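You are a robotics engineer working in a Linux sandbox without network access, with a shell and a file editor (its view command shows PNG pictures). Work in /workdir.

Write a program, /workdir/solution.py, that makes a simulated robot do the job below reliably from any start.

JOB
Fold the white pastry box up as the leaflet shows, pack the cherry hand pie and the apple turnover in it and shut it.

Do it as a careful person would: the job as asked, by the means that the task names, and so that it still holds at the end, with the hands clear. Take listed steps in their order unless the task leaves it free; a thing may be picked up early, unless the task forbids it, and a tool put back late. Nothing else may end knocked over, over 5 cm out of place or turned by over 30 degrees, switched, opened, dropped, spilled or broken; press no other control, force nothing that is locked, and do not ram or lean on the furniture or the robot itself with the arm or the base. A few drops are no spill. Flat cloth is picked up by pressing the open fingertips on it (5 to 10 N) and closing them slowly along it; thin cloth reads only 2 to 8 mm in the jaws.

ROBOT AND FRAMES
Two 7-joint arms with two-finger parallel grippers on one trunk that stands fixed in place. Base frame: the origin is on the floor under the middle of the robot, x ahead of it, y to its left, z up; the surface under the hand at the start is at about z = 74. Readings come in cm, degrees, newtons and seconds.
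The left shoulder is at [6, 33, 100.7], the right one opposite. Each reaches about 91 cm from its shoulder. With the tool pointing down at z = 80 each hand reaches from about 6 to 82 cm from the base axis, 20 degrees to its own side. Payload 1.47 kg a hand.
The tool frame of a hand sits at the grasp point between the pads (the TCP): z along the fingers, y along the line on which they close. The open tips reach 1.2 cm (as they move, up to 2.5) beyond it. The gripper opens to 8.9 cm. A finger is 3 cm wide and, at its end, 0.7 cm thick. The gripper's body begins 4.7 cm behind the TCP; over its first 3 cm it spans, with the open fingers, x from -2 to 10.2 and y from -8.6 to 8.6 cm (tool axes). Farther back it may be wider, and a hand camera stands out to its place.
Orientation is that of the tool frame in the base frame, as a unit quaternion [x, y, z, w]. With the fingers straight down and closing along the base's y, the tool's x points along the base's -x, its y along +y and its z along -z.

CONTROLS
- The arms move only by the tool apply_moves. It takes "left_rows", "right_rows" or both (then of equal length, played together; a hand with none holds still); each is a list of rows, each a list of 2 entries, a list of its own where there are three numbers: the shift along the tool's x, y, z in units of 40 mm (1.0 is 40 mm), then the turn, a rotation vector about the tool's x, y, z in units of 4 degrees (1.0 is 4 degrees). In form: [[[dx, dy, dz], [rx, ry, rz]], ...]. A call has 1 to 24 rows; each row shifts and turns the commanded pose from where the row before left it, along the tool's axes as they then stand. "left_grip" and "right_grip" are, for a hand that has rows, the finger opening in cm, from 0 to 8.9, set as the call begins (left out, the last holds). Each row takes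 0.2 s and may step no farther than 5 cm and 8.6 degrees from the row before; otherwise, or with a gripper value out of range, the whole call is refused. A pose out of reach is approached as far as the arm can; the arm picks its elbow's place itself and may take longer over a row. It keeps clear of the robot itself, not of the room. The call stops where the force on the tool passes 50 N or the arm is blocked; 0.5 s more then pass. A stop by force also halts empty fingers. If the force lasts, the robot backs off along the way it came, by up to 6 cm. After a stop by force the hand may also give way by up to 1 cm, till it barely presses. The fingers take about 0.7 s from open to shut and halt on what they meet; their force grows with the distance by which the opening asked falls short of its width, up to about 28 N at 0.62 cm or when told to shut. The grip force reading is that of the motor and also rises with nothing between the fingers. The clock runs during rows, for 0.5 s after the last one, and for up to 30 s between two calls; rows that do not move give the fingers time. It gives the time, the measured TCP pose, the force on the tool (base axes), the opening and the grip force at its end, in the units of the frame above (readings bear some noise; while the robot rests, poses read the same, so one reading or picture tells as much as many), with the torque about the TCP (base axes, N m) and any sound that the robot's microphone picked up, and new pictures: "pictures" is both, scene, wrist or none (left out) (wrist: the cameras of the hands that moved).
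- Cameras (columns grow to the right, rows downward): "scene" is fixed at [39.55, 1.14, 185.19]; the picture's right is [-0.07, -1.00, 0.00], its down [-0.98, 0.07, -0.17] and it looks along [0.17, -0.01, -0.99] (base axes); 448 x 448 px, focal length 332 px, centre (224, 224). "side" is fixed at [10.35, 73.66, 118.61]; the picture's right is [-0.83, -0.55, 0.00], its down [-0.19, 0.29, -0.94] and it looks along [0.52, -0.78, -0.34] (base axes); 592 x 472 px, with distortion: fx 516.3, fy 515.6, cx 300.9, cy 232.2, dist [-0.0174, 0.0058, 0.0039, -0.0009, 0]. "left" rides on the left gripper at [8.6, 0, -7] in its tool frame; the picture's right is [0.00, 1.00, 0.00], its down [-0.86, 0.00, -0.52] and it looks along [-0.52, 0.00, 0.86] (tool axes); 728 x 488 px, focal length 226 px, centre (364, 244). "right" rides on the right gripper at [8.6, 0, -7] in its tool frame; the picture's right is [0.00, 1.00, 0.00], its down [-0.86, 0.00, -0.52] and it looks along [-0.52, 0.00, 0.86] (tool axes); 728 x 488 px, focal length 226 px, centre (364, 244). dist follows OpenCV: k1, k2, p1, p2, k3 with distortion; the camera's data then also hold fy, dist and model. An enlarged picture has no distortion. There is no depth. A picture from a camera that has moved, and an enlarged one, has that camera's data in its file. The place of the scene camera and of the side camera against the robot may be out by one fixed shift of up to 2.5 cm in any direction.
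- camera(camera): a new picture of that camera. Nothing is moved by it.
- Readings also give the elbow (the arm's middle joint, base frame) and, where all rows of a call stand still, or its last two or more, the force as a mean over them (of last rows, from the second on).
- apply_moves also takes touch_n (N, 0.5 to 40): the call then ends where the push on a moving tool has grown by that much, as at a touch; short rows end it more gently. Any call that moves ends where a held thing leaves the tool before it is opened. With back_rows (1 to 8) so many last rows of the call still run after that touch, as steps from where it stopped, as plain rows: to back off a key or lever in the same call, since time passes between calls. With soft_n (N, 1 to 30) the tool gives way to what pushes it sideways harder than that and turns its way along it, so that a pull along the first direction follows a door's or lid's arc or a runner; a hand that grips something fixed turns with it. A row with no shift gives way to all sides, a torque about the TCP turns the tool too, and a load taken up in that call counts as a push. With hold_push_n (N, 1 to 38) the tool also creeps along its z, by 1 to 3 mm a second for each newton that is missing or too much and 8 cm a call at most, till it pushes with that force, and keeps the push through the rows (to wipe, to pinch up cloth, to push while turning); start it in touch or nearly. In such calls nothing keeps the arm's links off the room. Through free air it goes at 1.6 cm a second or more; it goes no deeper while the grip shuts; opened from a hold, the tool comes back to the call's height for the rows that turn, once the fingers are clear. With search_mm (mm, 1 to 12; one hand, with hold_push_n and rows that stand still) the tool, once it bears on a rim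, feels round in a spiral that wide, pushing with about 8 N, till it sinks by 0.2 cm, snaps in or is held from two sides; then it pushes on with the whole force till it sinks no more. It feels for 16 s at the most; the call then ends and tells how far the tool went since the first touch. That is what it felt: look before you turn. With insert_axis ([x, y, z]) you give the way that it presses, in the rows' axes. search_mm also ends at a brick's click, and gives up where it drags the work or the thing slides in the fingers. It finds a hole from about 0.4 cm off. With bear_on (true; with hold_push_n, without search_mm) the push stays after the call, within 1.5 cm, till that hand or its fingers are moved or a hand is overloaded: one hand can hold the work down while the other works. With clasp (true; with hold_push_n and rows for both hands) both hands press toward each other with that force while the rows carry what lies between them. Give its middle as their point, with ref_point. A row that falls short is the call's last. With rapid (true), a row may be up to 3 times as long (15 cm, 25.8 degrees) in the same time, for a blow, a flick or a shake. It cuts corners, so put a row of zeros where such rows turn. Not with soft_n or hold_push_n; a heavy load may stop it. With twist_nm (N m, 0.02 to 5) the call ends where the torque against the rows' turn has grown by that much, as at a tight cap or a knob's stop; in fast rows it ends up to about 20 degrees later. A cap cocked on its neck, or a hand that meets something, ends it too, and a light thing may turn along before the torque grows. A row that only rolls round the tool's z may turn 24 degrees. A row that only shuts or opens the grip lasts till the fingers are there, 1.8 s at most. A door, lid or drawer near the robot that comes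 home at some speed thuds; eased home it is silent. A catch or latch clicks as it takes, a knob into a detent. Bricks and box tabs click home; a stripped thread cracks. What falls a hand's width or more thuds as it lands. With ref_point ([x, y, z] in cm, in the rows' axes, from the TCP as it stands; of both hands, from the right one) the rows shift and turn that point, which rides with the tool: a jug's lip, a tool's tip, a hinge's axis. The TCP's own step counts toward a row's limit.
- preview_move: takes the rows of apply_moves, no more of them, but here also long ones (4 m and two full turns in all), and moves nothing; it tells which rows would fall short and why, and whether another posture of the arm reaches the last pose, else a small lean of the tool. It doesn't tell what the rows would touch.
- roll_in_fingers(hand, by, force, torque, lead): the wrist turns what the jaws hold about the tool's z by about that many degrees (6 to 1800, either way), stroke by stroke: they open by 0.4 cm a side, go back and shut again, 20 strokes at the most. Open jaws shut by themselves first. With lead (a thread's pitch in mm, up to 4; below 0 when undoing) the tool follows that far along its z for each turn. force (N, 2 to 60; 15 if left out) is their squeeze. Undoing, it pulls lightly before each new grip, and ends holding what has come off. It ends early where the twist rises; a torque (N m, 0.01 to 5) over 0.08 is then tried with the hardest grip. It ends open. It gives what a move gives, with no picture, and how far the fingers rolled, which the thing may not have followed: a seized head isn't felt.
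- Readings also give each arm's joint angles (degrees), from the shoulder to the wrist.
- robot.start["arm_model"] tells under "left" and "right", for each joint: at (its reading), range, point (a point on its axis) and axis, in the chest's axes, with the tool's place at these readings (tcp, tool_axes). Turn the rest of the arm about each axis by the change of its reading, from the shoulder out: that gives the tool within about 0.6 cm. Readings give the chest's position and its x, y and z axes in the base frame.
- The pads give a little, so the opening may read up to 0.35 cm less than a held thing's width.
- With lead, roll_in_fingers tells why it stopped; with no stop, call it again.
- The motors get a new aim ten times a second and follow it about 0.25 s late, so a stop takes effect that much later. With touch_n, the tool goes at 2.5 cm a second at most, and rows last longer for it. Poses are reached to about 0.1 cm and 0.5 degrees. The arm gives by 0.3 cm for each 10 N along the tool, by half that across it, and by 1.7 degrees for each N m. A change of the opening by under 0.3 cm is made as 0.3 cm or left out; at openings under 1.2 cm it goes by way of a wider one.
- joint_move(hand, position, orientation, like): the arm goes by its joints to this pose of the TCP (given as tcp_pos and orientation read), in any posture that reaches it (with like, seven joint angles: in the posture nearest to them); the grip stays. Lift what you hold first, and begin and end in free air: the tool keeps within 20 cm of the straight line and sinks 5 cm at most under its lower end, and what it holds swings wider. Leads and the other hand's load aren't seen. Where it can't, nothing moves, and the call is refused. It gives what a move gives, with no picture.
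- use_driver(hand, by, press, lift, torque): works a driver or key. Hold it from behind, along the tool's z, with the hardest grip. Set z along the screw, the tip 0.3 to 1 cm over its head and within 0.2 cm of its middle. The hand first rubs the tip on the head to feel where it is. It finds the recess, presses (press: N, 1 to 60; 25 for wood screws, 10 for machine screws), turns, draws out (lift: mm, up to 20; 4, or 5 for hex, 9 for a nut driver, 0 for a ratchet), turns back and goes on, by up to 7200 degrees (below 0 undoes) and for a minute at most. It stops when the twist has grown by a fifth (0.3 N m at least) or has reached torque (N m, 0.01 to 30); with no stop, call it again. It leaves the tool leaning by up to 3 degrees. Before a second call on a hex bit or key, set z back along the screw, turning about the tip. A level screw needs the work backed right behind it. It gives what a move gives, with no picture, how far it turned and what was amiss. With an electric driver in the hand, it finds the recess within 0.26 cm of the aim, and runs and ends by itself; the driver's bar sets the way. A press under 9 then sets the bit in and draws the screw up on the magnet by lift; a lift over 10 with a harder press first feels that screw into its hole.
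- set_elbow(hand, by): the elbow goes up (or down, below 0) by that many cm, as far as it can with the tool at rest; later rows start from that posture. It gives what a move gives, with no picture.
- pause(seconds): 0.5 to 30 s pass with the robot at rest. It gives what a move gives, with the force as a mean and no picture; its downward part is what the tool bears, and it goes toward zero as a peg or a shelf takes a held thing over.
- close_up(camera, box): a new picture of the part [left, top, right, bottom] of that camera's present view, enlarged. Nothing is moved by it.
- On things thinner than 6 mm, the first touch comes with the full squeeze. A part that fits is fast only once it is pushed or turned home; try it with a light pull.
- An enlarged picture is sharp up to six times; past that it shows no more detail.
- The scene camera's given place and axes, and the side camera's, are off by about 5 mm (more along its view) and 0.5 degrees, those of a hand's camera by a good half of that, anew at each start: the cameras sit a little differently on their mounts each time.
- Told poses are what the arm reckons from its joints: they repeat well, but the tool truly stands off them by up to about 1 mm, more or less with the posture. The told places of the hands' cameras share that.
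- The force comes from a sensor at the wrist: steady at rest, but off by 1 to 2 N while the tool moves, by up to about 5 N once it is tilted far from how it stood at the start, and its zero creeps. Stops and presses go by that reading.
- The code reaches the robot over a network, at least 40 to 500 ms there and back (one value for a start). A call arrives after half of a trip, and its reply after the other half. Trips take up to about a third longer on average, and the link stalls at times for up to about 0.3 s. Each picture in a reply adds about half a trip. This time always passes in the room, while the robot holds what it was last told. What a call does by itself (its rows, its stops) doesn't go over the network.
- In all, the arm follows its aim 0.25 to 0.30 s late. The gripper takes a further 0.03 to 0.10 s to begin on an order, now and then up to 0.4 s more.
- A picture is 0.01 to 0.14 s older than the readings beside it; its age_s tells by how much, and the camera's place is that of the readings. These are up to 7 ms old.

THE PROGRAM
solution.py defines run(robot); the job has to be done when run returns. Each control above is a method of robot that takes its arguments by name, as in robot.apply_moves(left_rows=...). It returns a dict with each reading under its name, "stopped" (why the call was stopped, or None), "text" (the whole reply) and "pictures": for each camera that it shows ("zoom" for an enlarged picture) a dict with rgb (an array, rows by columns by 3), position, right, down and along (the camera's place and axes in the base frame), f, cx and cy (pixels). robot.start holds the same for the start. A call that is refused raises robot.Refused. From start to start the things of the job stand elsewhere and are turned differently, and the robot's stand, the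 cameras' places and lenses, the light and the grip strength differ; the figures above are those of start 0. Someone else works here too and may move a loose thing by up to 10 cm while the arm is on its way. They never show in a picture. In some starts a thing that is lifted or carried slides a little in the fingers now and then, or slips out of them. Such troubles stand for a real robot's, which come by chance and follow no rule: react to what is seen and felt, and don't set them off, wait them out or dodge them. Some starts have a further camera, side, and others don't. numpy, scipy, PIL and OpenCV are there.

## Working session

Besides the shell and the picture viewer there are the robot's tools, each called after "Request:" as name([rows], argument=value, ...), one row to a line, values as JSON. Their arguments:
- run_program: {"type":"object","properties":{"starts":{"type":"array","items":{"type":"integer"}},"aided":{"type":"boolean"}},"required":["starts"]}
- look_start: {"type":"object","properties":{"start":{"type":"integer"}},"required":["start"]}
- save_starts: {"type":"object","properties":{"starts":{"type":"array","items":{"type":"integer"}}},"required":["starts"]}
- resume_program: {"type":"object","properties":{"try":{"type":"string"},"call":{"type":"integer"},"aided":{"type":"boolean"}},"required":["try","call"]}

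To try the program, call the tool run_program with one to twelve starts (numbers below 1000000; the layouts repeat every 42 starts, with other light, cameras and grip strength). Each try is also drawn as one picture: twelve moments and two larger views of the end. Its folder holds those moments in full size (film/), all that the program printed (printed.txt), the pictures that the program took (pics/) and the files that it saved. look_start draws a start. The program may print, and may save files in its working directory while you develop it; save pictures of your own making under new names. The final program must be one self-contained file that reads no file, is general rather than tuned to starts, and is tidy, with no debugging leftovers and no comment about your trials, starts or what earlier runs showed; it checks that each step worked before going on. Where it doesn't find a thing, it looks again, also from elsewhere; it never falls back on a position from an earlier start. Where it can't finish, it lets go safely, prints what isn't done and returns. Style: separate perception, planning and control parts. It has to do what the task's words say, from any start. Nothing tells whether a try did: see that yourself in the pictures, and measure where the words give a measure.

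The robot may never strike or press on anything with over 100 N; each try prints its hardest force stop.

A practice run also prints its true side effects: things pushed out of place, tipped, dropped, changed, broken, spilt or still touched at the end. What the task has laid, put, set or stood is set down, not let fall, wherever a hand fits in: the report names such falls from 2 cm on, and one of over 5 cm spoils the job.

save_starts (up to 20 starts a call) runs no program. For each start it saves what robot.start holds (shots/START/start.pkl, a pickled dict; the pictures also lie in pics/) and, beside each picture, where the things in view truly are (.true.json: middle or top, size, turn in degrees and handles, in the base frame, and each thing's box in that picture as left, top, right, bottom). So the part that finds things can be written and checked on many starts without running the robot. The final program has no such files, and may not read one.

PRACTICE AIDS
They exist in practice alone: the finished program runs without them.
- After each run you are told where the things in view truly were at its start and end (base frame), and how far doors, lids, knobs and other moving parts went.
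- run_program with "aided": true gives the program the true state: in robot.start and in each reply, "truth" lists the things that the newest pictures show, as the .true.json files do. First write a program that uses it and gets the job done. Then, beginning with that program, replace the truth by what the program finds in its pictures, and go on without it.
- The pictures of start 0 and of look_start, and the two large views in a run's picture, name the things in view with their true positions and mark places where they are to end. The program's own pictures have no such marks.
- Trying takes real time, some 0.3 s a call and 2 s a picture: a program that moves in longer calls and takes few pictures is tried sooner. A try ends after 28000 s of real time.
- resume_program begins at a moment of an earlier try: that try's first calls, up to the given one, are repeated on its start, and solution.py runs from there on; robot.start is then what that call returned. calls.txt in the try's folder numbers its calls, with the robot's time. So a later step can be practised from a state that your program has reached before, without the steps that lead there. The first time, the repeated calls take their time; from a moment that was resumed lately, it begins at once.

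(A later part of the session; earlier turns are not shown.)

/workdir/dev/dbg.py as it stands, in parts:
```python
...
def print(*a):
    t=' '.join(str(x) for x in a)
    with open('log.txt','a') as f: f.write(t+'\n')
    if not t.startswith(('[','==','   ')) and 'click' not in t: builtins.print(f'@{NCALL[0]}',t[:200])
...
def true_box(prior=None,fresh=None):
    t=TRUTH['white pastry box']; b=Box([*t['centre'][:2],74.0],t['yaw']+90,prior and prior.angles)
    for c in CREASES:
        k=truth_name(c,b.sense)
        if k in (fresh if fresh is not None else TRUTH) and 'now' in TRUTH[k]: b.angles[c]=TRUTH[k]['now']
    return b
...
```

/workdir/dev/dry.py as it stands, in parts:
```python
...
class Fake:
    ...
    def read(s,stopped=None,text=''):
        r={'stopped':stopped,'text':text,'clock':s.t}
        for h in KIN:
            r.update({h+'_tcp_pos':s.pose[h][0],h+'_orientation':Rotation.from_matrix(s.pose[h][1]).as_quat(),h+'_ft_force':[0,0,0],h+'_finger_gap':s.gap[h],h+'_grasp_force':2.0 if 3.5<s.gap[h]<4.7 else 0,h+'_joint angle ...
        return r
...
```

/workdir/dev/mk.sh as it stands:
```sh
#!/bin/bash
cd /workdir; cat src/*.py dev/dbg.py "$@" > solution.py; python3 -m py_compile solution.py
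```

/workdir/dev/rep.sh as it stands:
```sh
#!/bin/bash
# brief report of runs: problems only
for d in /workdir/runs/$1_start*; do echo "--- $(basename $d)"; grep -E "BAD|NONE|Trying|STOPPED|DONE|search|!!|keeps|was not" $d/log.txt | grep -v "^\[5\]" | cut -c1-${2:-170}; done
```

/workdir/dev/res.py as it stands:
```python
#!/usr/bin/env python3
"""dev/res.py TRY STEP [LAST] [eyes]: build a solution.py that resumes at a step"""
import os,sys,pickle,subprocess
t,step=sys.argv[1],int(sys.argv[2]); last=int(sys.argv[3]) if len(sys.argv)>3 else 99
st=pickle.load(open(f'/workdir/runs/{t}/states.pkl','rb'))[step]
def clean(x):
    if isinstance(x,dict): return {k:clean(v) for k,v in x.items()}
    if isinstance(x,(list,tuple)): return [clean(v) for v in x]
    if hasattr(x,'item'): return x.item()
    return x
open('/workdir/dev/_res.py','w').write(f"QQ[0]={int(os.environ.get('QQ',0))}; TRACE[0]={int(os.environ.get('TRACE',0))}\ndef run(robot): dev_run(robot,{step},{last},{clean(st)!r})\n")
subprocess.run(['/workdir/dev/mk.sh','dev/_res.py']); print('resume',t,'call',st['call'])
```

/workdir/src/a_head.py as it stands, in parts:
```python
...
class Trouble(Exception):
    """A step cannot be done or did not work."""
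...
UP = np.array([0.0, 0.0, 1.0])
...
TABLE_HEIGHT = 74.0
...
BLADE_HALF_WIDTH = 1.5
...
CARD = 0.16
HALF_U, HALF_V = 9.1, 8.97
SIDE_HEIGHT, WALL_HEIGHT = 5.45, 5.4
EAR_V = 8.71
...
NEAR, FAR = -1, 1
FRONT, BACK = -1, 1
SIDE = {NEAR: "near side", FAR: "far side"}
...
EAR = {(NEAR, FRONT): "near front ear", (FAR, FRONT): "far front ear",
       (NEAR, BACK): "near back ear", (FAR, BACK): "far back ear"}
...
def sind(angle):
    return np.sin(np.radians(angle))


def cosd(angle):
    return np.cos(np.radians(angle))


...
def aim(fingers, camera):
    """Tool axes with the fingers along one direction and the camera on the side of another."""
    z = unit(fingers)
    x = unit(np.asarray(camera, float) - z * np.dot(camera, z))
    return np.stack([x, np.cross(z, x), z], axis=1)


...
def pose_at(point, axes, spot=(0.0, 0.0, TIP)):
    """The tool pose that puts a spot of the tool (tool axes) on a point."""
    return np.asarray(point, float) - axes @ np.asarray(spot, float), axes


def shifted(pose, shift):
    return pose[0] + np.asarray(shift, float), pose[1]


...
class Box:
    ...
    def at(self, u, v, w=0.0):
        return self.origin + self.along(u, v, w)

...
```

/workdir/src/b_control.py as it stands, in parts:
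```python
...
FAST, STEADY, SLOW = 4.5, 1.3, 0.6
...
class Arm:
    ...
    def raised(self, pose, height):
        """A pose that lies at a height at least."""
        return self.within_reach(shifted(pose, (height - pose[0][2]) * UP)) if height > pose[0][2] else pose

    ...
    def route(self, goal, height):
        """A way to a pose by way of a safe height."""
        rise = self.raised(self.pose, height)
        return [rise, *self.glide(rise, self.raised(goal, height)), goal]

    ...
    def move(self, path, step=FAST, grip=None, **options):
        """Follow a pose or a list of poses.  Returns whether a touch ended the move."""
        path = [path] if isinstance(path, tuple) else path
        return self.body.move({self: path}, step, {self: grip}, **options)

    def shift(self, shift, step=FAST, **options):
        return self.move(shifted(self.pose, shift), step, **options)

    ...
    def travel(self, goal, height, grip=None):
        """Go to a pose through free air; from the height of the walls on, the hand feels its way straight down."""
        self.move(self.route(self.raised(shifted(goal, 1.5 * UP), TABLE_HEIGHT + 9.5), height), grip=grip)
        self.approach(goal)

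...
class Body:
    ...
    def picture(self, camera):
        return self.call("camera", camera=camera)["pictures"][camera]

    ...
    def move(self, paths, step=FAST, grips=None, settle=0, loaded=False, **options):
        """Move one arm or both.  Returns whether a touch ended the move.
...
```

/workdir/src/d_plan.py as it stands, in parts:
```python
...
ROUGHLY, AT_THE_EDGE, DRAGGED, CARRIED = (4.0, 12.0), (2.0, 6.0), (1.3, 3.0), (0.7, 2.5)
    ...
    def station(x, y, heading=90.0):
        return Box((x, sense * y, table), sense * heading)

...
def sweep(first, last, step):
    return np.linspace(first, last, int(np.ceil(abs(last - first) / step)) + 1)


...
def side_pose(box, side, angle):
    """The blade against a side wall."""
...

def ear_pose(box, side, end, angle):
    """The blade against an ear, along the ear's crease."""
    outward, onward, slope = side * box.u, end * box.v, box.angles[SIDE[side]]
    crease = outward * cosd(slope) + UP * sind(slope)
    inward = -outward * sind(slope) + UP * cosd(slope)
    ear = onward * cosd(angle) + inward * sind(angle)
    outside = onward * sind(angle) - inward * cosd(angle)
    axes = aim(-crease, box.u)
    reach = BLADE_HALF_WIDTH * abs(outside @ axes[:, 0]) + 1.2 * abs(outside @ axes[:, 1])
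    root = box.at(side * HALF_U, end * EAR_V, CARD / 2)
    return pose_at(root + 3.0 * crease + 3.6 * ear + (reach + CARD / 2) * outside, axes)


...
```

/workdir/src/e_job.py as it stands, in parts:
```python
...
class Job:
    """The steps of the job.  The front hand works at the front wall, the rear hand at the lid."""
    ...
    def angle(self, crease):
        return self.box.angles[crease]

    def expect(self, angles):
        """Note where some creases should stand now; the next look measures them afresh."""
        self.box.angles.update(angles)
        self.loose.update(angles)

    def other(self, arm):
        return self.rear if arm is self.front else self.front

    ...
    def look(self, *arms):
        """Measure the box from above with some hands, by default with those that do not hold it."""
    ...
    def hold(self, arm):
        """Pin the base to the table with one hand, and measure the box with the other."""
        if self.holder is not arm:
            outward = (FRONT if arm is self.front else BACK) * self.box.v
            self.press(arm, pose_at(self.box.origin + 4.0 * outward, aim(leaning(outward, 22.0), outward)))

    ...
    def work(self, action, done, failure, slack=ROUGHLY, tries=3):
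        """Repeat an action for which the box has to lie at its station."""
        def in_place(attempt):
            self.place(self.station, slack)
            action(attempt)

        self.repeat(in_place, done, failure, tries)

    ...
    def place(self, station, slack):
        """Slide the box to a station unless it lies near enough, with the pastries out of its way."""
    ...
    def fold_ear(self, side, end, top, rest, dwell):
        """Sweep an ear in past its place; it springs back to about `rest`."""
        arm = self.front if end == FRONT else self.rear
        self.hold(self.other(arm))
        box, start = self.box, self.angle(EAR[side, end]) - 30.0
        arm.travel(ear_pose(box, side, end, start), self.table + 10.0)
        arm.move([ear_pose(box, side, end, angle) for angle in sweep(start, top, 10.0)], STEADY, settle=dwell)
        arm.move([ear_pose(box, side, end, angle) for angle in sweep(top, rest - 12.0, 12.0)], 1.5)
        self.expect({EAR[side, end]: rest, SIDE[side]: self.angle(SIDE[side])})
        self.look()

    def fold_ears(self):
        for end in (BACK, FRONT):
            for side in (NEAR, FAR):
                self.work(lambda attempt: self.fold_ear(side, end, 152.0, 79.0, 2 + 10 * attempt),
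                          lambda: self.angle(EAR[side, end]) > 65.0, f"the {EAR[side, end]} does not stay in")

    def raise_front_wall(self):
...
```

```bash
cd /workdir; dev/rep.sh 063 200; echo; sed -n '/== 2/,$p' runs/063_start1/log.txt | cut -c1-180; echo; sed -n '/== 2/,/== 4/p' runs/063_start10/log.txt | cut -c1-180; sed -n '/== 10/,/== 11/p' runs/063_start15/log.txt | cut -c1-180
```

```text
--- 063_start1
Trying again, as something is in the fingers' way.
[111] 250s lr (54.4,-8.3,84) FS=84 FBE=-28 WT=-6 IW=3 FL=49 | q 0.95 err +0.07 +0.06 +0.1 BAD FL=49/0 cpu 6.1
Trying again, as something is in the fingers' way.
[127] 291s lr (54.5,-8.1,84) FS=87 FBE=-33 IW=7 | q 0.94 err +0.04 +0.10 +0.1 BAD FL=50/0 cpu 6.1
Trying again, as something is in the fingers' way.
[142] 326s lr (54.7,-7.9,84) FBE=-27 | q 0.94 err -0.02 +0.12 +0.1 BAD FL=50/0 cpu 6.2
STOPPED the far back ear does not stay in
--- 063_start10
Trying again, as a move was stopped: stopped in row 24 (right hand): the force on the tool passed its limit at 50 N (the readings are from after the stop); the commanded pose is now the measured one.
[114] 256s lr (46.8,-5.4,78) NBE=-3 FW=3 WT=-13 IW=10 | q 0.98 err +0.06 -0.20 -0.1 BAD WT=-13/-0 cpu 5.7
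[121] 271s lr (46.8,-5.4,78)  | q 0.95 err +0.05 -0.22 -0.1 BAD WT=-13/-0 cpu 0.1
[128] 287s lr (42.8,-3.2,87)  | q 0.96 err +0.04 -0.22 -0.6 BAD WT=-12/-0 cpu 0.1
[134] 300s l (43.0,-3.0,87)  | q 0.95 err +0.03 -0.20 -0.6 BAD WT=-12/-0 cpu 0.1
[141] 317s l (43.3,-3.1,86) NS=83 NBE=83 | q 0.97 err -0.02 -0.13 +0.3 BAD WT=-12/-0 cpu 0.4
[148] 335s l (43.2,-3.1,87) FS=85 FBE=80 | q 0.98 err +0.02 -0.13 -0.5 BAD WT=-13/-0 cpu 0.4
[155] 353s r (43.3,-3.4,87)  | q 0.97 err +0.00 -0.25 -0.4 BAD WT=-13/-0 cpu 0.1
[162] 371s r (43.3,-3.5,86) NFE=81 | q 0.98 err +0.03 -0.16 -0.5 BAD WT=-13/-0 cpu 0.4
[169] 388s r (43.3,-3.5,86) FS=80 FFE=79 | q 0.98 err +0.03 -0.17 +0.4 BAD WT=-13/-0 cpu 0.4
[176] 402s l (43.4,-3.4,86)  | q 0.99 err +0.00 -0.16 +0.3 BAD WT=-13/0 cpu 0.1
[188] 428s lr (43.5,-3.4,86) FW=16 | q 0.99 err +0.01 -0.19 +0.4 BAD WT=-12/1 cpu 0.8
[194] 441s r (43.7,-3.7,86)  | q 0.97 err +0.03 -0.20 +0.4 BAD WT=-13/1 cpu 0.1
[200] 458s r (43.7,-3.7,86) FW=42 | q 0.98 err +0.05 -0.20 +0.3 BAD WT=-12/1 cpu 0.3
  !! 247 heard: click, click
[255] 578s lr (43.9,-4.6,86) FFE=90 FW=90 WT=88 IW=68 | q 0.99 err -0.01 -0.16 +0.3 BAD IW=68/90 cpu 1.2
[354] 816s lr (41.3,-33.5,90) BW=22 NW=95 FWG=101 | q 0.94 err -0.04 -0.14 -0.4 BAD FWG=101/95 cpu 1.7
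DONE
--- 063_start13
  !! 218 heard: click, click
[226] 506s lr (44.5,-4.3,90) FFE=90 FW=90 WT=85 IW=70 | q 0.97 err -0.11 -0.15 +0.1 BAD IW=70/91 cpu 1.3
DONE
--- 063_start14
[185] 415s r (48.8,-6.6,90) NS=93 FS=90 NFE=89 FFE=86 | q 0.95 err -0.43 -0.15 +0.5 BAD POSE cpu 0.8
  !! 208 heard: click, click
[414] 914s lr (48.4,-2.0,90) BW=88 LID=93 FL=74 | q 0.99 err -0.14 +0.01 +0.2 BAD FL=74/87 cpu 2.3
DONE
--- 063_start15
  !! 202 heard: click, click
The apple turnover was not carried all the way, as it slipped out of the fingers.
DONE
--- 063_start9
[180] 428s lr (53.9,-8.1,89) WT=-10 IW=51 | q 0.98 err -0.01 +0.19 +0.3 BAD WT=-10/4 IW=51/38 cpu 1.2
[186] 442s r (54.1,-8.5,89)  | q 0.97 err -0.02 +0.13 +0.4 BAD WT=-11/4 IW=51/38 cpu 0.1
[196] 467s r (54.1,-8.6,89) NS=91 FS=89 NFE=89 FFE=87 | q 0.94 err -0.13 +0.24 +0.0 BAD WT=-10/4 IW=52/38 cpu 0.8
  !! 221 heard: click, click
DONE

== 2 folding the sides up @45
[51] 99s l (53.0,-7.9,91)  | q 0.98 err +0.04 +0.10 -0.2  cpu 0.1
[60] 124s lr (52.9,-7.7,90) FS=17 | q 0.97 err +0.01 +0.06 -0.3  cpu 0.3
[66] 136s r (53.2,-8.3,90)  | q 0.99 err +0.14 -0.11 -0.3  cpu 0.1
[73] 157s r (53.2,-8.4,90) FS=89 FFE=-36 FBE=-38 | q 0.98 err +0.04 -0.15 -0.5  cpu 0.5
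[80] 174s l (53.4,-7.9,90)  | q 0.97 err +0.01 +0.09 -0.4  cpu 0.1
[87] 196s l (53.5,-7.9,90) NS=91 NFE=-39 NBE=-40 | q 0.98 err +0.06 +0.13 -0.5  cpu 0.6
== 3 turning the ears in @87
[94] 212s l (54.4,-8.3,84) NBE=-5 | q 0.99 err +0.05 +0.18 +0.1  cpu 0.4
[101] 230s l (54.3,-8.3,84) NS=85 NBE=80 | q 0.98 err +0.03 +0.14 +0.0  cpu 0.4
Trying again, as something is in the fingers' way.
[111] 250s lr (54.4,-8.3,84) FS=84 FBE=-28 WT=-6 IW=3 FL=49 | q 0.95 err +0.07 +0.06 +0.1 BAD FL=49/0 cpu 6.1
[117] 268s l (54.6,-8.1,84)  | q 0.95 err -0.02 +0.12 +0.2  cpu 0.1
Trying again, as something is in the fingers' way.
[127] 291s lr (54.5,-8.1,84) FS=87 FBE=-33 IW=7 | q 0.94 err +0.04 +0.10 +0.1 BAD FL=50/0 cpu 6.1
[133] 309s l (54.8,-7.9,84)  | q 0.95 err -0.03 +0.13 +0.2  cpu 0.1
Trying again, as something is in the fingers' way.
[142] 326s lr (54.7,-7.9,84) FBE=-27 | q 0.94 err -0.02 +0.12 +0.1 BAD FL=50/0 cpu 6.2
STOPPED the far back ear does not stay in

== 2 folding the sides up @62
[68] 132s l (43.5,-2.8,92)  | q 0.98 err +0.03 -0.14 +0.3  cpu 0.1
[77] 156s lr (43.3,-2.8,92) FS=20 | q 1.00 err -0.06 -0.16 -0.5  cpu 0.3
[83] 169s r (43.6,-3.1,92)  | q 1.00 err -0.03 -0.18 -0.3  cpu 0.1
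[90] 191s r (43.6,-3.1,92) FS=89 FFE=-37 FBE=-39 | q 1.00 err -0.00 -0.20 -0.5  cpu 0.6
[97] 209s l (43.7,-2.9,91)  | q 0.97 err -0.02 -0.16 -0.6  cpu 0.1
[104] 232s l (43.8,-2.8,91) NS=92 NFE=-40 NBE=-42 | q 0.96 err -0.05 -0.15 +0.2  cpu 0.6
== 3 turning the ears in @104
Trying again, as a move was stopped: stopped in row 24 (right hand): the force on the tool passed its limit at 50 N (the readings are from after the stop); the commanded pose is no
[114] 256s lr (46.8,-5.4,78) NBE=-3 FW=3 WT=-13 IW=10 | q 0.98 err +0.06 -0.20 -0.1 BAD WT=-13/-0 cpu 5.7
[118] pastries c [60.5 37.4] 94 err 0.7 +4 a [ 77.3 -24.9] -13 err 0.3 +2
[121] 271s lr (46.8,-5.4,78)  | q 0.95 err +0.05 -0.22 -0.1 BAD WT=-13/-0 cpu 0.1
[128] 287s lr (42.8,-3.2,87)  | q 0.96 err +0.04 -0.22 -0.6 BAD WT=-12/-0 cpu 0.1
[134] 300s l (43.0,-3.0,87)  | q 0.95 err +0.03 -0.20 -0.6 BAD WT=-12/-0 cpu 0.1
[141] 317s l (43.3,-3.1,86) NS=83 NBE=83 | q 0.97 err -0.02 -0.13 +0.3 BAD WT=-12/-0 cpu 0.4
[148] 335s l (43.2,-3.1,87) FS=85 FBE=80 | q 0.98 err +0.02 -0.13 -0.5 BAD WT=-13/-0 cpu 0.4
[155] 353s r (43.3,-3.4,87)  | q 0.97 err +0.00 -0.25 -0.4 BAD WT=-13/-0 cpu 0.1
[162] 371s r (43.3,-3.5,86) NFE=81 | q 0.98 err +0.03 -0.16 -0.5 BAD WT=-13/-0 cpu 0.4
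[169] 388s r (43.3,-3.5,86) FS=80 FFE=79 | q 0.98 err +0.03 -0.17 +0.4 BAD WT=-13/-0 cpu 0.4
== 4 raising the front wall @169
== 10 packing the apple turnover @373
[375] joint_move right [  2 -42  -9 141  -4  48  -5] -> [-4 27 -1 63  1 89 17] dt 2.6 
[377] pastries a [ 73.8 -39.3] 162 err 0.1 -0
The apple turnover was not carried all the way, as it slipped out of the fingers.
[391] pastries a [ 52.5 -25.3] 113 err 0.3 +0
[394] 937s lr (48.4,-1.6,90)  | q 0.96 err -0.12 +0.05 +0.3  cpu 0.1
[396] joint_move right [ 18 -45 -20 140 -18  50   6] -> [ 14  -2  -4 102   0  80  76] dt 2.4 
[398] pastries a [ 52.5 -25.2] 113 err 0.2 +0
[413] pastries c [51.9 -2.3] -90 err 0.1 +0 a [44.7 -2.5] 92 err 0.2 +2
[416] 979s lr (48.4,-1.6,90)  | q 0.94 err -0.14 +0.07 +0.3  cpu 0.1
== 11 shutting the box @416
```

```bash
cd /workdir; for d in runs/05[26]_start* runs/06[03]_start*; do echo -n "$(basename $d): "; grep -B1 -A1 "== 3 " $d/log.txt | grep -v "==" | cut -d'|' -f1 | cut -d' ' -f4- | tr '\n' ';' | cut -c1-150; echo; done; QQ=1 TRACE=2 dev/res.py 063_start1 3 3
```

```text
052_start1: (53.3,-7.7,90) NS=91 NFE=-39 NBE=-41 ;(53.4,-7.7,89) NS=84 NBE=77 ;

052_start10: (43.5,-2.3,91) NS=92 NFE=-40 NBE=-42 ;(45.2,-3.9,81) NBE=5 WT=-5 IW=5 ;

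052_start18: (38.4,0.8,-90) NS=92 NFE=-40 NBE=-41 ;(41.5,4.0,-75) NBE=5 WT=-3 ;

052_start19: (43.6,2.8,-87) NS=92 NFE=-39 NBE=-40 ;(43.7,2.9,-87) NS=85 NBE=83 ;

056_start0: (48.0,-5.3,91) NS=92 NFE=-39 NBE=-40 ;(48.1,-5.3,90) NS=85 NBE=78 ;

056_start2: (53.6,7.1,-89) NS=91 NFE=-38 NBE=-39 ;(53.7,7.3,-88) NS=85 NBE=80 ;

056_start3: (53.5,-7.6,90) NS=91 NFE=-39 NBE=-40 ;(53.6,-7.6,90) NS=86 NBE=80 ;

056_start4: (48.4,-4.8,89) NS=90 NFE=-39 NBE=-42 ;(48.4,-4.8,89) NS=84 NBE=81 ;

056_start5: (48.5,-5.1,89) NS=87 NFE=-37 NBE=-39 ;(48.5,-5.0,89) NS=82 NBE=78 ;

056_start6: (43.9,-2.5,91) NS=92 NFE=-40 NBE=-42 ;(44.1,-2.6,90) NS=86 NBE=81 ;

060_start11: (48.4,-5.1,90) NS=91 NFE=-40 NBE=-42 ;(48.4,-5.1,89) NS=85 NBE=80 ;

060_start12: (43.4,-2.8,88) NS=91 NFE=-39 NBE=-42 ;(43.5,-2.9,88) NS=84 NBE=78 ;

060_start7: (43.4,-2.8,89) NS=89 NFE=-39 NBE=-41 ;(43.4,-2.8,89) NS=82 NBE=80 ;

060_start8: (43.4,-2.8,89) NS=91 NFE=-40 NBE=-42 ;(43.5,-2.8,89) NS=84 NBE=78 ;

060_start9: (53.5,-7.2,89) NS=91 NFE=-39 NBE=-40 ;(53.6,-7.2,89) NS=84 NBE=78 ;

063_start1: (53.5,-7.9,90) NS=91 NFE=-39 NBE=-40 ;(54.4,-8.3,84) NBE=-5 ;

063_start10: (43.8,-2.8,91) NS=92 NFE=-40 NBE=-42 ;a move was stopped: stopped in row 24 (right hand): the force on the tool passed its limit at 50 N (the readings

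063_start13: (43.8,-2.7,91) NS=91 NFE=-39 NBE=-41 ;(44.0,-2.8,90) NS=86 NBE=80 ;

063_start14: (48.6,-5.2,90) NS=90 NFE=-39 NBE=-41 ;(48.7,-5.2,90) NS=85 NBE=78 ;

063_start15: (48.3,-5.2,89) NS=92 NFE=-39 NBE=-41 ;(48.5,-5.3,89) NS=84 NBE=80 ;

063_start9: (53.4,-7.2,89) NS=91 NFE=-38 NBE=-39 ;(53.5,-7.2,89) NS=85 NBE=79 ;

resume 063_start1 call 87
```

Request:
resume_program(try="063_start1", call=87, aided=true)

```text
start 1: the program ran to its end; ended at 285 s after 35 calls; force stops 0; side effects: pie box is still touched; picture: runs/064_start1/film.png
truly, at the start (base frame, cm): white pastry box middle [65.2, -17.5, 74.1], turned 24.0 degrees; cherry hand pie middle [74.0, 20.2, 75.0], turned 173.0 degrees; white pastry box inside top [65.2, -17.4, 74.2], turned 24.0 degrees; apple turnover middle [85.3, -36.7, 75.0], turned -117.0 degrees; white pastry box left front ear middle [59.3, -33.0, 74.1], turned to -0.0 degrees (shut 90.0, open 0.0); white pastry box left side middle [54.5, -22.4, 74.1], turned to 0.0 degrees (shut 90.0, open 0.0); white pastry box left back ear middle [49.7, -11.8, 74.1], turned to 0.0 degrees (shut 90.0, open 0.0); white pastry box front wall middle [70.0, -28.2, 74.1], turned to -0.0 degrees (shut 90.0, open 0.0); white pastry box wall top middle [71.3, -30.9, 74.1], turned to -0.0 degrees (shut 90.0, open 0.0); white pastry box inner wall middle [72.5, -33.5, 74.1], turned to -0.0 degrees (shut 90.0, open 0.0); white pastry box back wall middle [60.4, -6.9, 74.1], turned to -0.0 degrees (shut 90.0, open 0.0); white pastry box left lid wing middle [45.6, -0.8, 74.1], turned to 0.0 degrees (shut 90.0, open 0.0)
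truly, at the end (base frame, cm): white pastry box middle [53.9, -8.5, 74.1], turned -1.0 degrees; cherry hand pie middle [74.0, 20.2, 75.0], turned 173.0 degrees; white pastry box inside top [53.9, -8.3, 74.2], turned -1.0 degrees; apple turnover middle [85.3, -36.7, 75.0], turned -117.0 degrees; white pastry box back wall middle [54.0, 3.2, 74.1], turned to 0.9 degrees (shut 90.0, open 0.0); white pastry box left back ear middle [47.2, 1.0, 77.2], turned to 76.9 degrees (shut 90.0, open 0.0); white pastry box right back ear middle [60.8, 0.8, 77.3], turned to 77.5 degrees (shut 90.0, open 0.0); white pastry box left side middle [44.3, -8.3, 76.8], turned to 79.9 degrees (shut 90.0, open 0.0); white pastry box right side middle [63.5, -8.6, 76.8], turned to 78.6 degrees (shut 90.0, open 0.0); white pastry box left front ear middle [47.0, -17.7, 77.2], turned to 78.8 degrees (shut 90.0, open 0.0); white pastry box right front ear middle [60.5, -17.9, 77.3], turned to 77.7 degrees (shut 90.0, open 0.0); white pastry box front wall middle [53.7, -20.1, 74.1], turned to 0.0 degrees (shut 90.0, open 0.0); white pastry box lid middle [54.1, 14.5, 74.2], turned to -1.2 degrees (shut 90.0, open 0.0); white pastry box wall top middle [53.7, -23.1, 74.1], turned to -0.1 degrees (shut 90.0, open 0.0); white pastry box left lid wing middle [43.3, 15.0, 74.2], turned to 0.1 degrees (shut 90.0, open 0.0); white pastry box right lid wing middle [65.1, 14.8, 74.2], turned to 1.3 degrees (shut 90.0, open 0.0)
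truly, parts that move: white pastry box left front ear turns from 90 (shut) to 0 (open) degrees: -0 at the start, -77 to 145.1 on the way, 78.8 at the end; white pastry box left side turns from 90 (shut) to 0 (open) degrees: 0 at the start, 0 to 164 on the way, 79.9 at the end; white pastry box left back ear turns from 90 (shut) to 0 (open) degrees: 0 at the start, -80.8 to 142.9 on the way, 76.9 at the end; white pastry box front wall turns from 90 (shut) to 0 (open) degrees: -0 at the start, -0 to 1.7 on the way, 0 at the end; white pastry box wall top turns from 90 (shut) to 0 (open) degrees: -0 at the start, -0.1 to -0 on the way, -0.1 at the end; white pastry box inner wall turns from 90 (shut) to 0 (open) degrees: -0 at the start, -0 to 0.2 on the way, 0.1 at the end; white pastry box back wall turns from 90 (shut) to 0 (open) degrees: -0 at the start, -0 to 20.7 on the way, 0.9 at the end; white pastry box left lid wing turns from 90 (shut) to 0 (open) degrees: 0 at the start, 0 to 0.1 on the way, 0.1 at the end
@122 DONE
```

```bash
cd /workdir; cut -c1-260 runs/064_start1/log.txt | head -24; sed -n '/== 3/,/== 4/p' runs/052_start10/log.txt runs/052_start18/log.txt | cut -c1-150 | head -12
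```

```text
== 3 turning the ears in @87
   88 R tip [-13.    8.2   7. ] f [ 0.2  0.7 -0.1] gap 0.00/22.6 n=7 q [ 21  13  22 125  -6  44  47] | (53.4,-8.0,90) NS=90 FS=88 NFE=-39 FFE=-36 NBE=-41 FBE=-37 
   89 R tip [-13.1   8.3   3.2] f [-0.1  0.5  0.3] gap 0.00/23.3 n=7 q [ 22  18  21 126  -9  38  49] | (53.4,-8.0,90)  
   90 R tip [-5.6  6.5  3.1] f [-0.   1.1  0.2] gap 0.00/22.1 n=24 q [ 23  29  18 110 -11  44  46] | (53.5,-8.0,89) NS=84 NBE=143 
   91 R tip [-5.6  6.5  3.1] f [0.1 1.  0.3] gap 0.00/23.0 n=2 q [ 23  29  18 110 -11  44  46] | (53.5,-8.0,89)  
   92 R tip [-6.5 11.7  3. ] f [ 0.4  0.8 -0.2] gap 0.00/22.8 n=9 q [ 18  23  18 119  -9  41  41] | (53.5,-8.0,89) NBE=77 
   93 R tip [-1.5 20.  22.4] f [0.4 0.6 0.1] gap 0.00/22.6 n=6 q [ 10   6  15 106  -2  68  25] | (53.5,-8.0,89)  
[94] 212s l (53.5,-7.9,89) NS=84 FS=88 NFE=-39 FFE=-36 NBE=77 FBE=-38 | q 0.97 err +0.04 +0.09 +0.1  cpu 0.4
   95 R tip [11.4  9.4  7.1] f [-0.4  0.6  0.2] gap 0.00/23.0 n=7 q [ 20  51  13  64 -10  67  32] | (53.5,-8.0,89)  
   96 R tip [13.2  8.5  3.1] f [-0.   0.5 -0.2] gap 0.00/23.1 n=8 q [ 22  59  12  55 -10  68  32] | (53.5,-8.0,89)  
   97 R tip [5.8 6.5 3.2] f [-0.3  0.8 -0.2] gap 0.00/23.2 n=24 q [ 21  46  16  81 -12  57  38] | (53.5,-8.0,89) FS=84 FBE=144 
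   98 R tip [5.7 6.5 3.2] f [-0.2  0.4 -0.4] gap 0.00/22.4 n=1 q [ 21  46  16  81 -12  57  38] | (53.5,-8.0,89)  
   99 R tip [ 6.6 11.8  3.2] f [-0.1  0.5  0. ] gap 0.00/22.2 n=9 q [ 16  42  15  87 -12  54  34] | (53.5,-8.0,89) FBE=78 
   100 R tip [-1.7 20.  22.5] f [ 0.6  0.5 -0.2] gap 0.00/23.5 n=7 q [  8   6  17 106  -2  68  25] | (53.5,-8.0,89)  
[101] 231s l (53.5,-7.9,89) FS=84 FBE=78 | q 0.97 err +0.04 +0.08 +0.1  cpu 0.4
   102 F tip [ -1.9 -21.   21.1] f [ 0.4  0.1 -0.4] gap 0.00/22.6 n=19 q [  6  -2  -1 118   0  65   6] | (53.5,-8.0,89)  
   103 R tip [-0.1  3.9  7.3] f [-0.   0.5  0. ] gap 0.00/22.8 n=17 q [ 19  28  15 108  22  35 104] | (53.5,-8.0,89)  
   104 R tip [-0.1  4.1  1.2] f [0.1 0.6 0. ] gap 0.00/22.8 n=11 q [ 20  34  15 109  23  28 101] | (53.5,-8.0,89)  
   105 R tip [0.3 3.5 0.7] f [-4.   6.6 16.7] gap 0.00/21.6 n=4 q [ 21  36  14 108  22  27 102] | (53.8,-8.4,89)  
   106 R tip [0.3 3.5 0.7] f [-0.5  2.9 18.3] gap 0.00/21.9 n=3 q [ 20  36  15 108  23  26 101] | (53.8,-8.4,89)  
   107 F tip [ -1.6 -21.   22.6] f [ 0.4 -0.2 -0.5] gap 0.00/22.7 n=1 q [  6  -3  -1 116   0  66   6] | (53.8,-8.4,89)  
[108] 249s r (53.9,-8.5,89)  | q 0.97 err +0.08 -0.14 +0.2  cpu 0.1
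   109 F tip [-13.3  -8.4   7.1] f [ 0.1 -0.2 -0.4] gap 0.00/22.6 n=7 q [ 14  -7  12 151  -2  31  29] | (53.8,-8.4,89)  
   110 F tip [-13.3  -8.3   2.7] f [ 0.2 -0.4 -0.1] gap 0.00/23.0 n=8 q [ 13   1  12 152  -7  22  33] | (53.8,-8.4,89)  
== 3 turning the ears in @100
[107] 224s l (45.2,-3.9,81) NBE=5 WT=-5 IW=5 | q 0.99 err +0.04 -0.14 +0.0  cpu 3.5
[114] 244s l (45.3,-3.9,80) NS=85 NBE=83 | q 0.98 err +0.03 -0.13 +0.3  cpu 0.4
[121] 262s l (45.2,-3.9,80) FS=85 FBE=79 | q 0.97 err -0.03 -0.17 -0.6  cpu 0.4
[128] 277s r (45.4,-4.2,81)  | q 0.98 err -0.00 -0.20 -0.5  cpu 0.1
[135] 293s r (45.4,-4.2,80) NFE=81 | q 0.99 err +0.03 -0.18 -0.5  cpu 0.4
[142] 310s r (45.4,-4.2,80) FS=79 FFE=81 | q 0.97 err +0.02 -0.19 -0.5  cpu 0.4
== 4 raising the front wall @142
== 3 turning the ears in @84
[91] 179s r (41.5,4.0,-75) NBE=5 WT=-3 | q 0.98 err -0.00 -0.05 +0.1  cpu 3.4
[95] pastries c [66.8 34.6] -66 err 0.4 -1 a [ 60.2 -38.6] -108 err 0.6 +4
[98] 193s lr (41.2,3.9,-75)  | q 0.98 err -0.03 -0.05 +0.3  cpu 0.1
```

```bash
cd /workdir; python3 - <<'E'
def sub(f,a,b):
    s=open(f).read(); assert s.count(a)==1,(f,a,s.count(a)); open(f,'w').write(s.replace(a,b))
B='src/b_control.py';P='src/d_plan.py'; J='src/e_job.py'
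sub(B,'''        self.move(self.route(self.raised(shifted(goal, 1.5 * UP), TABLE_HEIGHT + 9.5), height), grip=grip)
''','''        above = shifted(goal, max(1.5, TABLE_HEIGHT + 9.5 - goal[0][2]) * UP)
        self.move(self.route(above, height), grip=grip)
''')
sub(J,'''        """Repeat an action for which the box has to lie at its station."""
        def in_place(attempt):
            self.place(self.station, slack)
''','''        """Repeat an action for which the box has to lie at its station, and closely so once the action has failed."""
        def in_place(attempt):
            self.place(self.station, min(slack, DRAGGED) if attempt else slack)
''')
E
TRACE=0 dev/res.py 063_start10 3 3
cat >> dev/_res.py <<'E'
def ear_var(box, side, end, angle, low, lean, far):
    outward, onward, slope = side * box.u, end * box.v, box.angles[SIDE[side]]
    early = np.interp(angle, [45.0, 90.0], [1.0, 0.0])
    crease = outward * cosd(slope) + UP * sind(slope)
    inward = -outward * sind(slope) + UP * cosd(slope)
    ear = onward * cosd(angle) + inward * sind(angle)
    outside = onward * sind(angle) - inward * cosd(angle)
    axes = aim(-(outward * cosd(slope-lean*early) + UP * sind(slope-lean*early)), box.u)
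    reach = BLADE_HALF_WIDTH * abs(outside @ axes[:, 0]) + 1.2 * abs(outside @ axes[:, 1])
    root = box.at(side * HALF_U, end * EAR_V, CARD / 2)
    return pose_at(root + (3.0-low*early) * crease + (3.6+far*early) * ear + (reach + CARD / 2) * outside, axes)
def _exp(self):
    arm=self.rear; side=NEAR
    for k,var in enumerate(((0,0,0),(1.7,10,0),(0,0,0),(1.7,0,0),(1.7,10,1),(0,0,1),(1.7,10,0),(0,0,0))):
        self.hold(self.front); box=self.box
        if k:
            arm.travel(shifted(side_pose(box, side, 70), 1.5 * side * box.u), self.table + 10.0)
            arm.move([side_pose(box, side, angle) for angle in sweep(70, 172.0, 6.0)], 1.0, settle=8)
            arm.move([side_pose(box, side, angle) for angle in sweep(172.0, 76.0, 10.0)], 1.5)
            self.expect({SIDE[side]: 92.0, EAR[side, FRONT]: -38.0, EAR[side, BACK]: -38.0}); self.look(); box=self.box
        start=self.angle(EAR[side,BACK])-30
        arm.travel(ear_var(box, side, BACK, start,*var), self.table + 10.0); t=''; f0=arm.force
        arm.move([ear_var(box, side, BACK, a,*var) for a in sweep(start,-10,10)],STEADY)
        for a in (10,20,30,40,50,65):
            hit=arm.move([ear_var(box, side, BACK, a,*var)],STEADY,touch_n=6.0)
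            self.body.picture('scene'); tb=true_box()
            t+=f" {a}:{np.linalg.norm(arm.force-f0):.1f}N/e{tb.angles[EAR[side,BACK]]:.0f}/s{tb.angles[SIDE[side]]:.0f}"+('HIT' if hit else '')
            if hit: break
        print('var',var,f"NS {box.angles[SIDE[side]]:.1f}",t)
        arm.move([ear_var(box, side, BACK, b,*var) for b in sweep(a,-20,12)],1.5); arm.shift(8*UP)
Job.fold_ears=_exp
E
dev/mk.sh dev/_res.py
```

```text
resume 063_start10 call 104
```

Request:
resume_program(try="063_start10", call=104, aided=true)

```text
start 10: the program ran to its end; ended at 486 s after 147 calls; force stops 0; side effects: pie box is still touched; picture: runs/065_start10/film.png
truly, at the start (base frame, cm): white pastry box middle [50.2, 2.2, 74.1], turned 34.0 degrees; cherry hand pie middle [60.7, 31.5, 75.0], turned 36.0 degrees; white pastry box inside top [50.2, 2.3, 74.2], turned 34.0 degrees; apple turnover middle [77.6, -24.8, 75.0], turned -15.0 degrees; white pastry box lid middle [37.5, 21.3, 74.1], turned to -0.0 degrees (shut 90.0, open 0.0); white pastry box right lid wing middle [46.3, 27.7, 74.1], turned to 0.0 degrees (shut 90.0, open 0.0); white pastry box back wall middle [43.8, 11.9, 74.1], turned to -0.0 degrees (shut 90.0, open 0.0); white pastry box lid flap middle [31.5, 30.4, 74.1], turned to 0.0 degrees (shut 90.0, open 0.0); white pastry box right back ear middle [53.6, 18.4, 74.1], turned to 0.0 degrees (shut 90.0, open 0.0); white pastry box left lid wing middle [28.2, 15.6, 74.1], turned to 0.0 degrees (shut 90.0, open 0.0); white pastry box left back ear middle [34.0, 5.3, 74.1], turned to 0.0 degrees (shut 90.0, open 0.0); white pastry box right side middle [60.1, 8.7, 74.1], turned to -0.0 degrees (shut 90.0,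 open 0.0); white pastry box left side middle [40.4, -4.4, 74.1], turned to 0.0 degrees (shut 90.0, open 0.0)
truly, at the end (base frame, cm): white pastry box middle [45.2, -3.0, 74.1], turned -8.0 degrees; cherry hand pie middle [60.4, 38.1, 75.0], turned 90.0 degrees; white pastry box inside top [45.2, -2.9, 74.2], turned -8.0 degrees; apple turnover middle [77.6, -24.8, 75.0], turned -15.0 degrees; white pastry box front wall middle [43.6, -14.6, 74.1], turned to 0.7 degrees (shut 90.0, open 0.0); white pastry box left side middle [36.6, -1.9, 76.8], turned to 98.7 degrees (shut 90.0, open 0.0); white pastry box wall top middle [43.2, -17.5, 74.2], turned to -0.1 degrees (shut 90.0, open 0.0); white pastry box right side middle [54.2, -4.2, 76.8], turned to 89.1 degrees (shut 90.0, open 0.0); white pastry box left back ear middle [37.9, 9.6, 76.8], turned to -3.4 degrees (shut 90.0, open 0.0); white pastry box left front ear middle [33.1, -12.2, 77.1], turned to -46.1 degrees (shut 90.0, open 0.0); white pastry box right front ear middle [54.5, -15.4, 76.7], turned to -36.8 degrees (shut 90.0, open 0.0); white pastry box inner wall middle [42.8, -20.4, 74.2], turned to 0.1 degrees (shut 90.0, open 0.0); white pastry box back wall middle [46.7, 8.5, 74.1], turned to 0.0 degrees (shut 90.0, open 0.0); white pastry box left lid wing middle [37.5, 21.6, 74.1], turned to 0.1 degrees (shut 90.0, open 0.0); white pastry box right back ear middle [57.5, 6.4, 76.7], turned to -38.2 degrees (shut 90.0, open 0.0); white pastry box lid middle [48.2, 19.7, 74.1], turned to -0.0 degrees (shut 90.0, open 0.0)
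truly, parts that move: white pastry box lid turns from 90 (shut) to 0 (open) degrees: -0 at the start, -2 to 6.4 on the way, -0 at the end; white pastry box right lid wing turns from 90 (shut) to 0 (open) degrees: 0 at the start, 0 to 1.3 on the way, 1.3 at the end; white pastry box back wall turns from 90 (shut) to 0 (open) degrees: -0 at the start, -7.5 to 19.1 on the way, 0 at the end; white pastry box lid flap turns from 90 (shut) to 0 (open) degrees: 0 at the start, 0 to 0.4 on the way, 0.4 at the end; white pastry box right back ear turns from 90 (shut) to 0 (open) degrees: 0 at the start, -76.3 to 0 on the way, -38.2 at the end; white pastry box left lid wing turns from 90 (shut) to 0 (open) degrees: 0 at the start, 0 to 0.2 on the way, 0.1 at the end; white pastry box left back ear turns from 90 (shut) to 0 (open) degrees: 0 at the start, -82 to 27.5 on the way, -3.4 at the end; white pastry box right side turns from 90 (shut) to 0 (open) degrees: -0 at the start, -0 to 162.8 on the way, 89.1 at the end
@115 var (0, 0, 0) NS 91.6  10:0.5N/e10/s92 20:0.7N/e18/s92 30:0.5N/e26/s93 40:0.7N/e28/s93HIT
@133 var (1.7, 10, 0) NS 97.0  10:1.0N/e9/s96 20:3.4N/e13/s96 30:0.2N/e8/s95HIT
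@155 var (0, 0, 0) NS 97.8  10:0.9N/e7/s100 20:1.8N/e7/s111 30:2.5N/e7/s122 40:3.7N/e7/s133 50:0.7N/e0/s134HIT
@171 var (1.7, 0, 0) NS 98.6  10:1.4N/e10/s98 20:1.2N/e10/s99HIT
@189 var (1.7, 10, 1) NS 98.9  10:1.4N/e9/s98 20:5.5N/e10/s114 30:7.6N/e10/s125HIT
@211 var (0, 0, 1) NS 98.7  10:1.6N/e9/s99 20:2.2N/e9/s114 30:4.4N/e10/s127 40:7.4N/e11/s132 50:4.1N/e10/s130HIT
@227 var (1.7, 10, 0) NS 98.9  10:0.6N/e9/s98 20:2.4N/e9/s99HIT
@249 var (0, 0, 0) NS 99.0  10:1.7N/e9/s99 20:2.6N/e9/s110 30:3.6N/e10/s123 40:6.4N/e10/s132 50:3.8N/e10/s127HIT
@251 DONE
```

```bash
cd /workdir; python3 - <<'E'
def sub(f,a,b):
    s=open(f).read(); assert s.count(a)==1,(f,a,s.count(a)); open(f,'w').write(s.replace(a,b))
B='src/b_control.py';P='src/d_plan.py'; J='src/e_job.py'
sub(P,'''def ear_pose(box, side, end, angle):''','''def easing_pose(box, side, end, angle):
    """The blade inside the tray, against the top edge of a side wall."""
    edge = HALF_U + SIDE_HEIGHT * cosd(angle) - CARD / 2
    return pose_at(box.at(side * (edge - BLADE_HALF_WIDTH), 6.0 * end, 4.0), aim(-UP, box.u))


def ear_pose(box, side, end, angle):''')
sub(J,'''        arm.move([ear_pose(box, side, end, angle) for angle in sweep(start, top, 10.0)], STEADY, settle=dwell)
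''','''        path = [ear_pose(box, side, end, angle) for angle in sweep(start, top, 10.0)]
        if arm.move(path, STEADY, settle=dwell, touch_n=15.0):
            raise Trouble(f"the {EAR[side, end]} catches")
''')
sub(J,'''    def fold_ears(self):
        for end in (BACK, FRONT):
            for side in (NEAR, FAR):
                self.work(lambda attempt: self.fold_ear(side, end, 152.0, 79.0, 2 + 10 * attempt),
                          lambda: self.angle(EAR[side, end]) > 65.0, f"the {EAR[side, end]} does not stay in")
''','''    def ease_side(self, side, end):
        """Push a side out a little; while it leans in, its ears dig into the card under them."""
        arm = self.front if end == FRONT else self.rear
        self.hold(self.other(arm))
        box, start = self.box, self.angle(SIDE[side])
        arm.travel(easing_pose(box, side, end, start + 14.0), self.table + 10.0)
        arm.move(easing_pose(box, side, end, 84.0), SLOW, settle=2)
        arm.move(easing_pose(box, side, end, 100.0), STEADY)
        self.expect({SIDE[side]: 85.0})
        self.look()

    def fold_ears(self):
        def turn_in(attempt):
            if self.angle(SIDE[side]) > 89.5:
                self.ease_side(side, end)
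            self.fold_ear(side, end, 152.0, 79.0, 2 + 10 * attempt)

        for end in (BACK, FRONT):
            for side in (NEAR, FAR):
                self.work(turn_in, lambda: self.angle(EAR[side, end]) > 65.0, f"the {EAR[side, end]} does not stay in")
''')
E
TRACE=1 dev/res.py 063_start10 3 6
```

```text
resume 063_start10 call 104
```

Request:
resume_program(try="063_start10", call=104, aided=true)

```text
start 10: the program ran to its end; ended at 669 s after 186 calls; force stops 0; side effects: pie box is still touched; picture: runs/066_start10/film.png
truly, at the start (base frame, cm): white pastry box middle [50.2, 2.2, 74.1], turned 34.0 degrees; cherry hand pie middle [60.7, 31.5, 75.0], turned 36.0 degrees; white pastry box inside top [50.2, 2.3, 74.2], turned 34.0 degrees; apple turnover middle [77.6, -24.8, 75.0], turned -15.0 degrees; white pastry box lid middle [37.5, 21.3, 74.1], turned to -0.0 degrees (shut 90.0, open 0.0); white pastry box right lid wing middle [46.3, 27.7, 74.1], turned to 0.0 degrees (shut 90.0, open 0.0); white pastry box back wall middle [43.8, 11.9, 74.1], turned to -0.0 degrees (shut 90.0, open 0.0); white pastry box lid flap middle [31.5, 30.4, 74.1], turned to 0.0 degrees (shut 90.0, open 0.0); white pastry box right back ear middle [53.6, 18.4, 74.1], turned to 0.0 degrees (shut 90.0, open 0.0); white pastry box left lid wing middle [28.2, 15.6, 74.1], turned to 0.0 degrees (shut 90.0, open 0.0); white pastry box left back ear middle [34.0, 5.3, 74.1], turned to 0.0 degrees (shut 90.0, open 0.0); white pastry box right side middle [60.1, 8.7, 74.1], turned to -0.0 degrees (shut 90.0, open 0.0); white pastry box left side middle [40.4, -4.4, 74.1], turned to 0.0 degrees (shut 90.0, open 0.0)
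truly, at the end (base frame, cm): white pastry box middle [41.3, -33.5, 74.1], turned 0.0 degrees; cherry hand pie middle [60.4, 38.1, 75.0], turned 90.0 degrees; white pastry box inside top [41.3, -33.3, 74.2], turned 0.0 degrees; apple turnover middle [72.2, -24.8, 75.0], turned -40.0 degrees; white pastry box inner wall middle [41.3, -41.9, 76.9], turned to 93.9 degrees (shut 90.0, open 0.0); white pastry box front wall middle [41.3, -42.4, 76.8], turned to 89.5 degrees (shut 90.0, open 0.0); white pastry box wall top middle [41.3, -42.2, 79.5], turned to 85.3 degrees (shut 90.0, open 0.0); white pastry box left front ear middle [35.2, -42.2, 76.7], turned to 89.6 degrees (shut 90.0, open 0.0); white pastry box right front ear middle [47.5, -42.2, 76.8], turned to 89.6 degrees (shut 90.0, open 0.0); white pastry box left side middle [32.2, -33.5, 76.8], turned to 91.2 degrees (shut 90.0, open 0.0); white pastry box right side middle [50.4, -33.4, 76.8], turned to 89.3 degrees (shut 90.0, open 0.0); white pastry box left back ear middle [35.1, -24.9, 76.7], turned to 93.0 degrees (shut 90.0, open 0.0); white pastry box right back ear middle [47.5, -24.9, 76.8], turned to 94.2 degrees (shut 90.0, open 0.0); white pastry box back wall middle [41.2, -22.1, 75.3], turned to 27.2 degrees (shut 90.0, open 0.0); white pastry box lid flap middle [41.1, -2.2, 85.1], turned to 0.4 degrees (shut 90.0, open 0.0); white pastry box lid middle [41.2, -12.0, 80.3], turned to -1.3 degrees (shut 90.0, open 0.0)
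truly, parts that move: white pastry box lid turns from 90 (shut) to 0 (open) degrees: -0 at the start, -2.2 to 11.7 on the way, -1.3 at the end; white pastry box right lid wing turns from 90 (shut) to 0 (open) degrees: 0 at the start, 0 to 1.3 on the way, 1.2 at the end; white pastry box back wall turns from 90 (shut) to 0 (open) degrees: -0 at the start, -0 to 85.9 on the way, 27.2 at the end; white pastry box lid flap turns from 90 (shut) to 0 (open) degrees: 0 at the start, 0 to 0.4 on the way, 0.4 at the end; white pastry box right back ear turns from 90 (shut) to 0 (open) degrees: 0 at the start, -38.3 to 166.8 on the way, 94.2 at the end; white pastry box left lid wing turns from 90 (shut) to 0 (open) degrees: 0 at the start, 0 to 1.9 on the way, 1.4 at the end; white pastry box left back ear turns from 90 (shut) to 0 (open) degrees: 0 at the start, -41.7 to 164.9 on the way, 93 at the end; white pastry box right side turns from 90 (shut) to 0 (open) degrees: -0 at the start, -0 to 91.4 on the way, 89.3 at the end
@290 DONE
```

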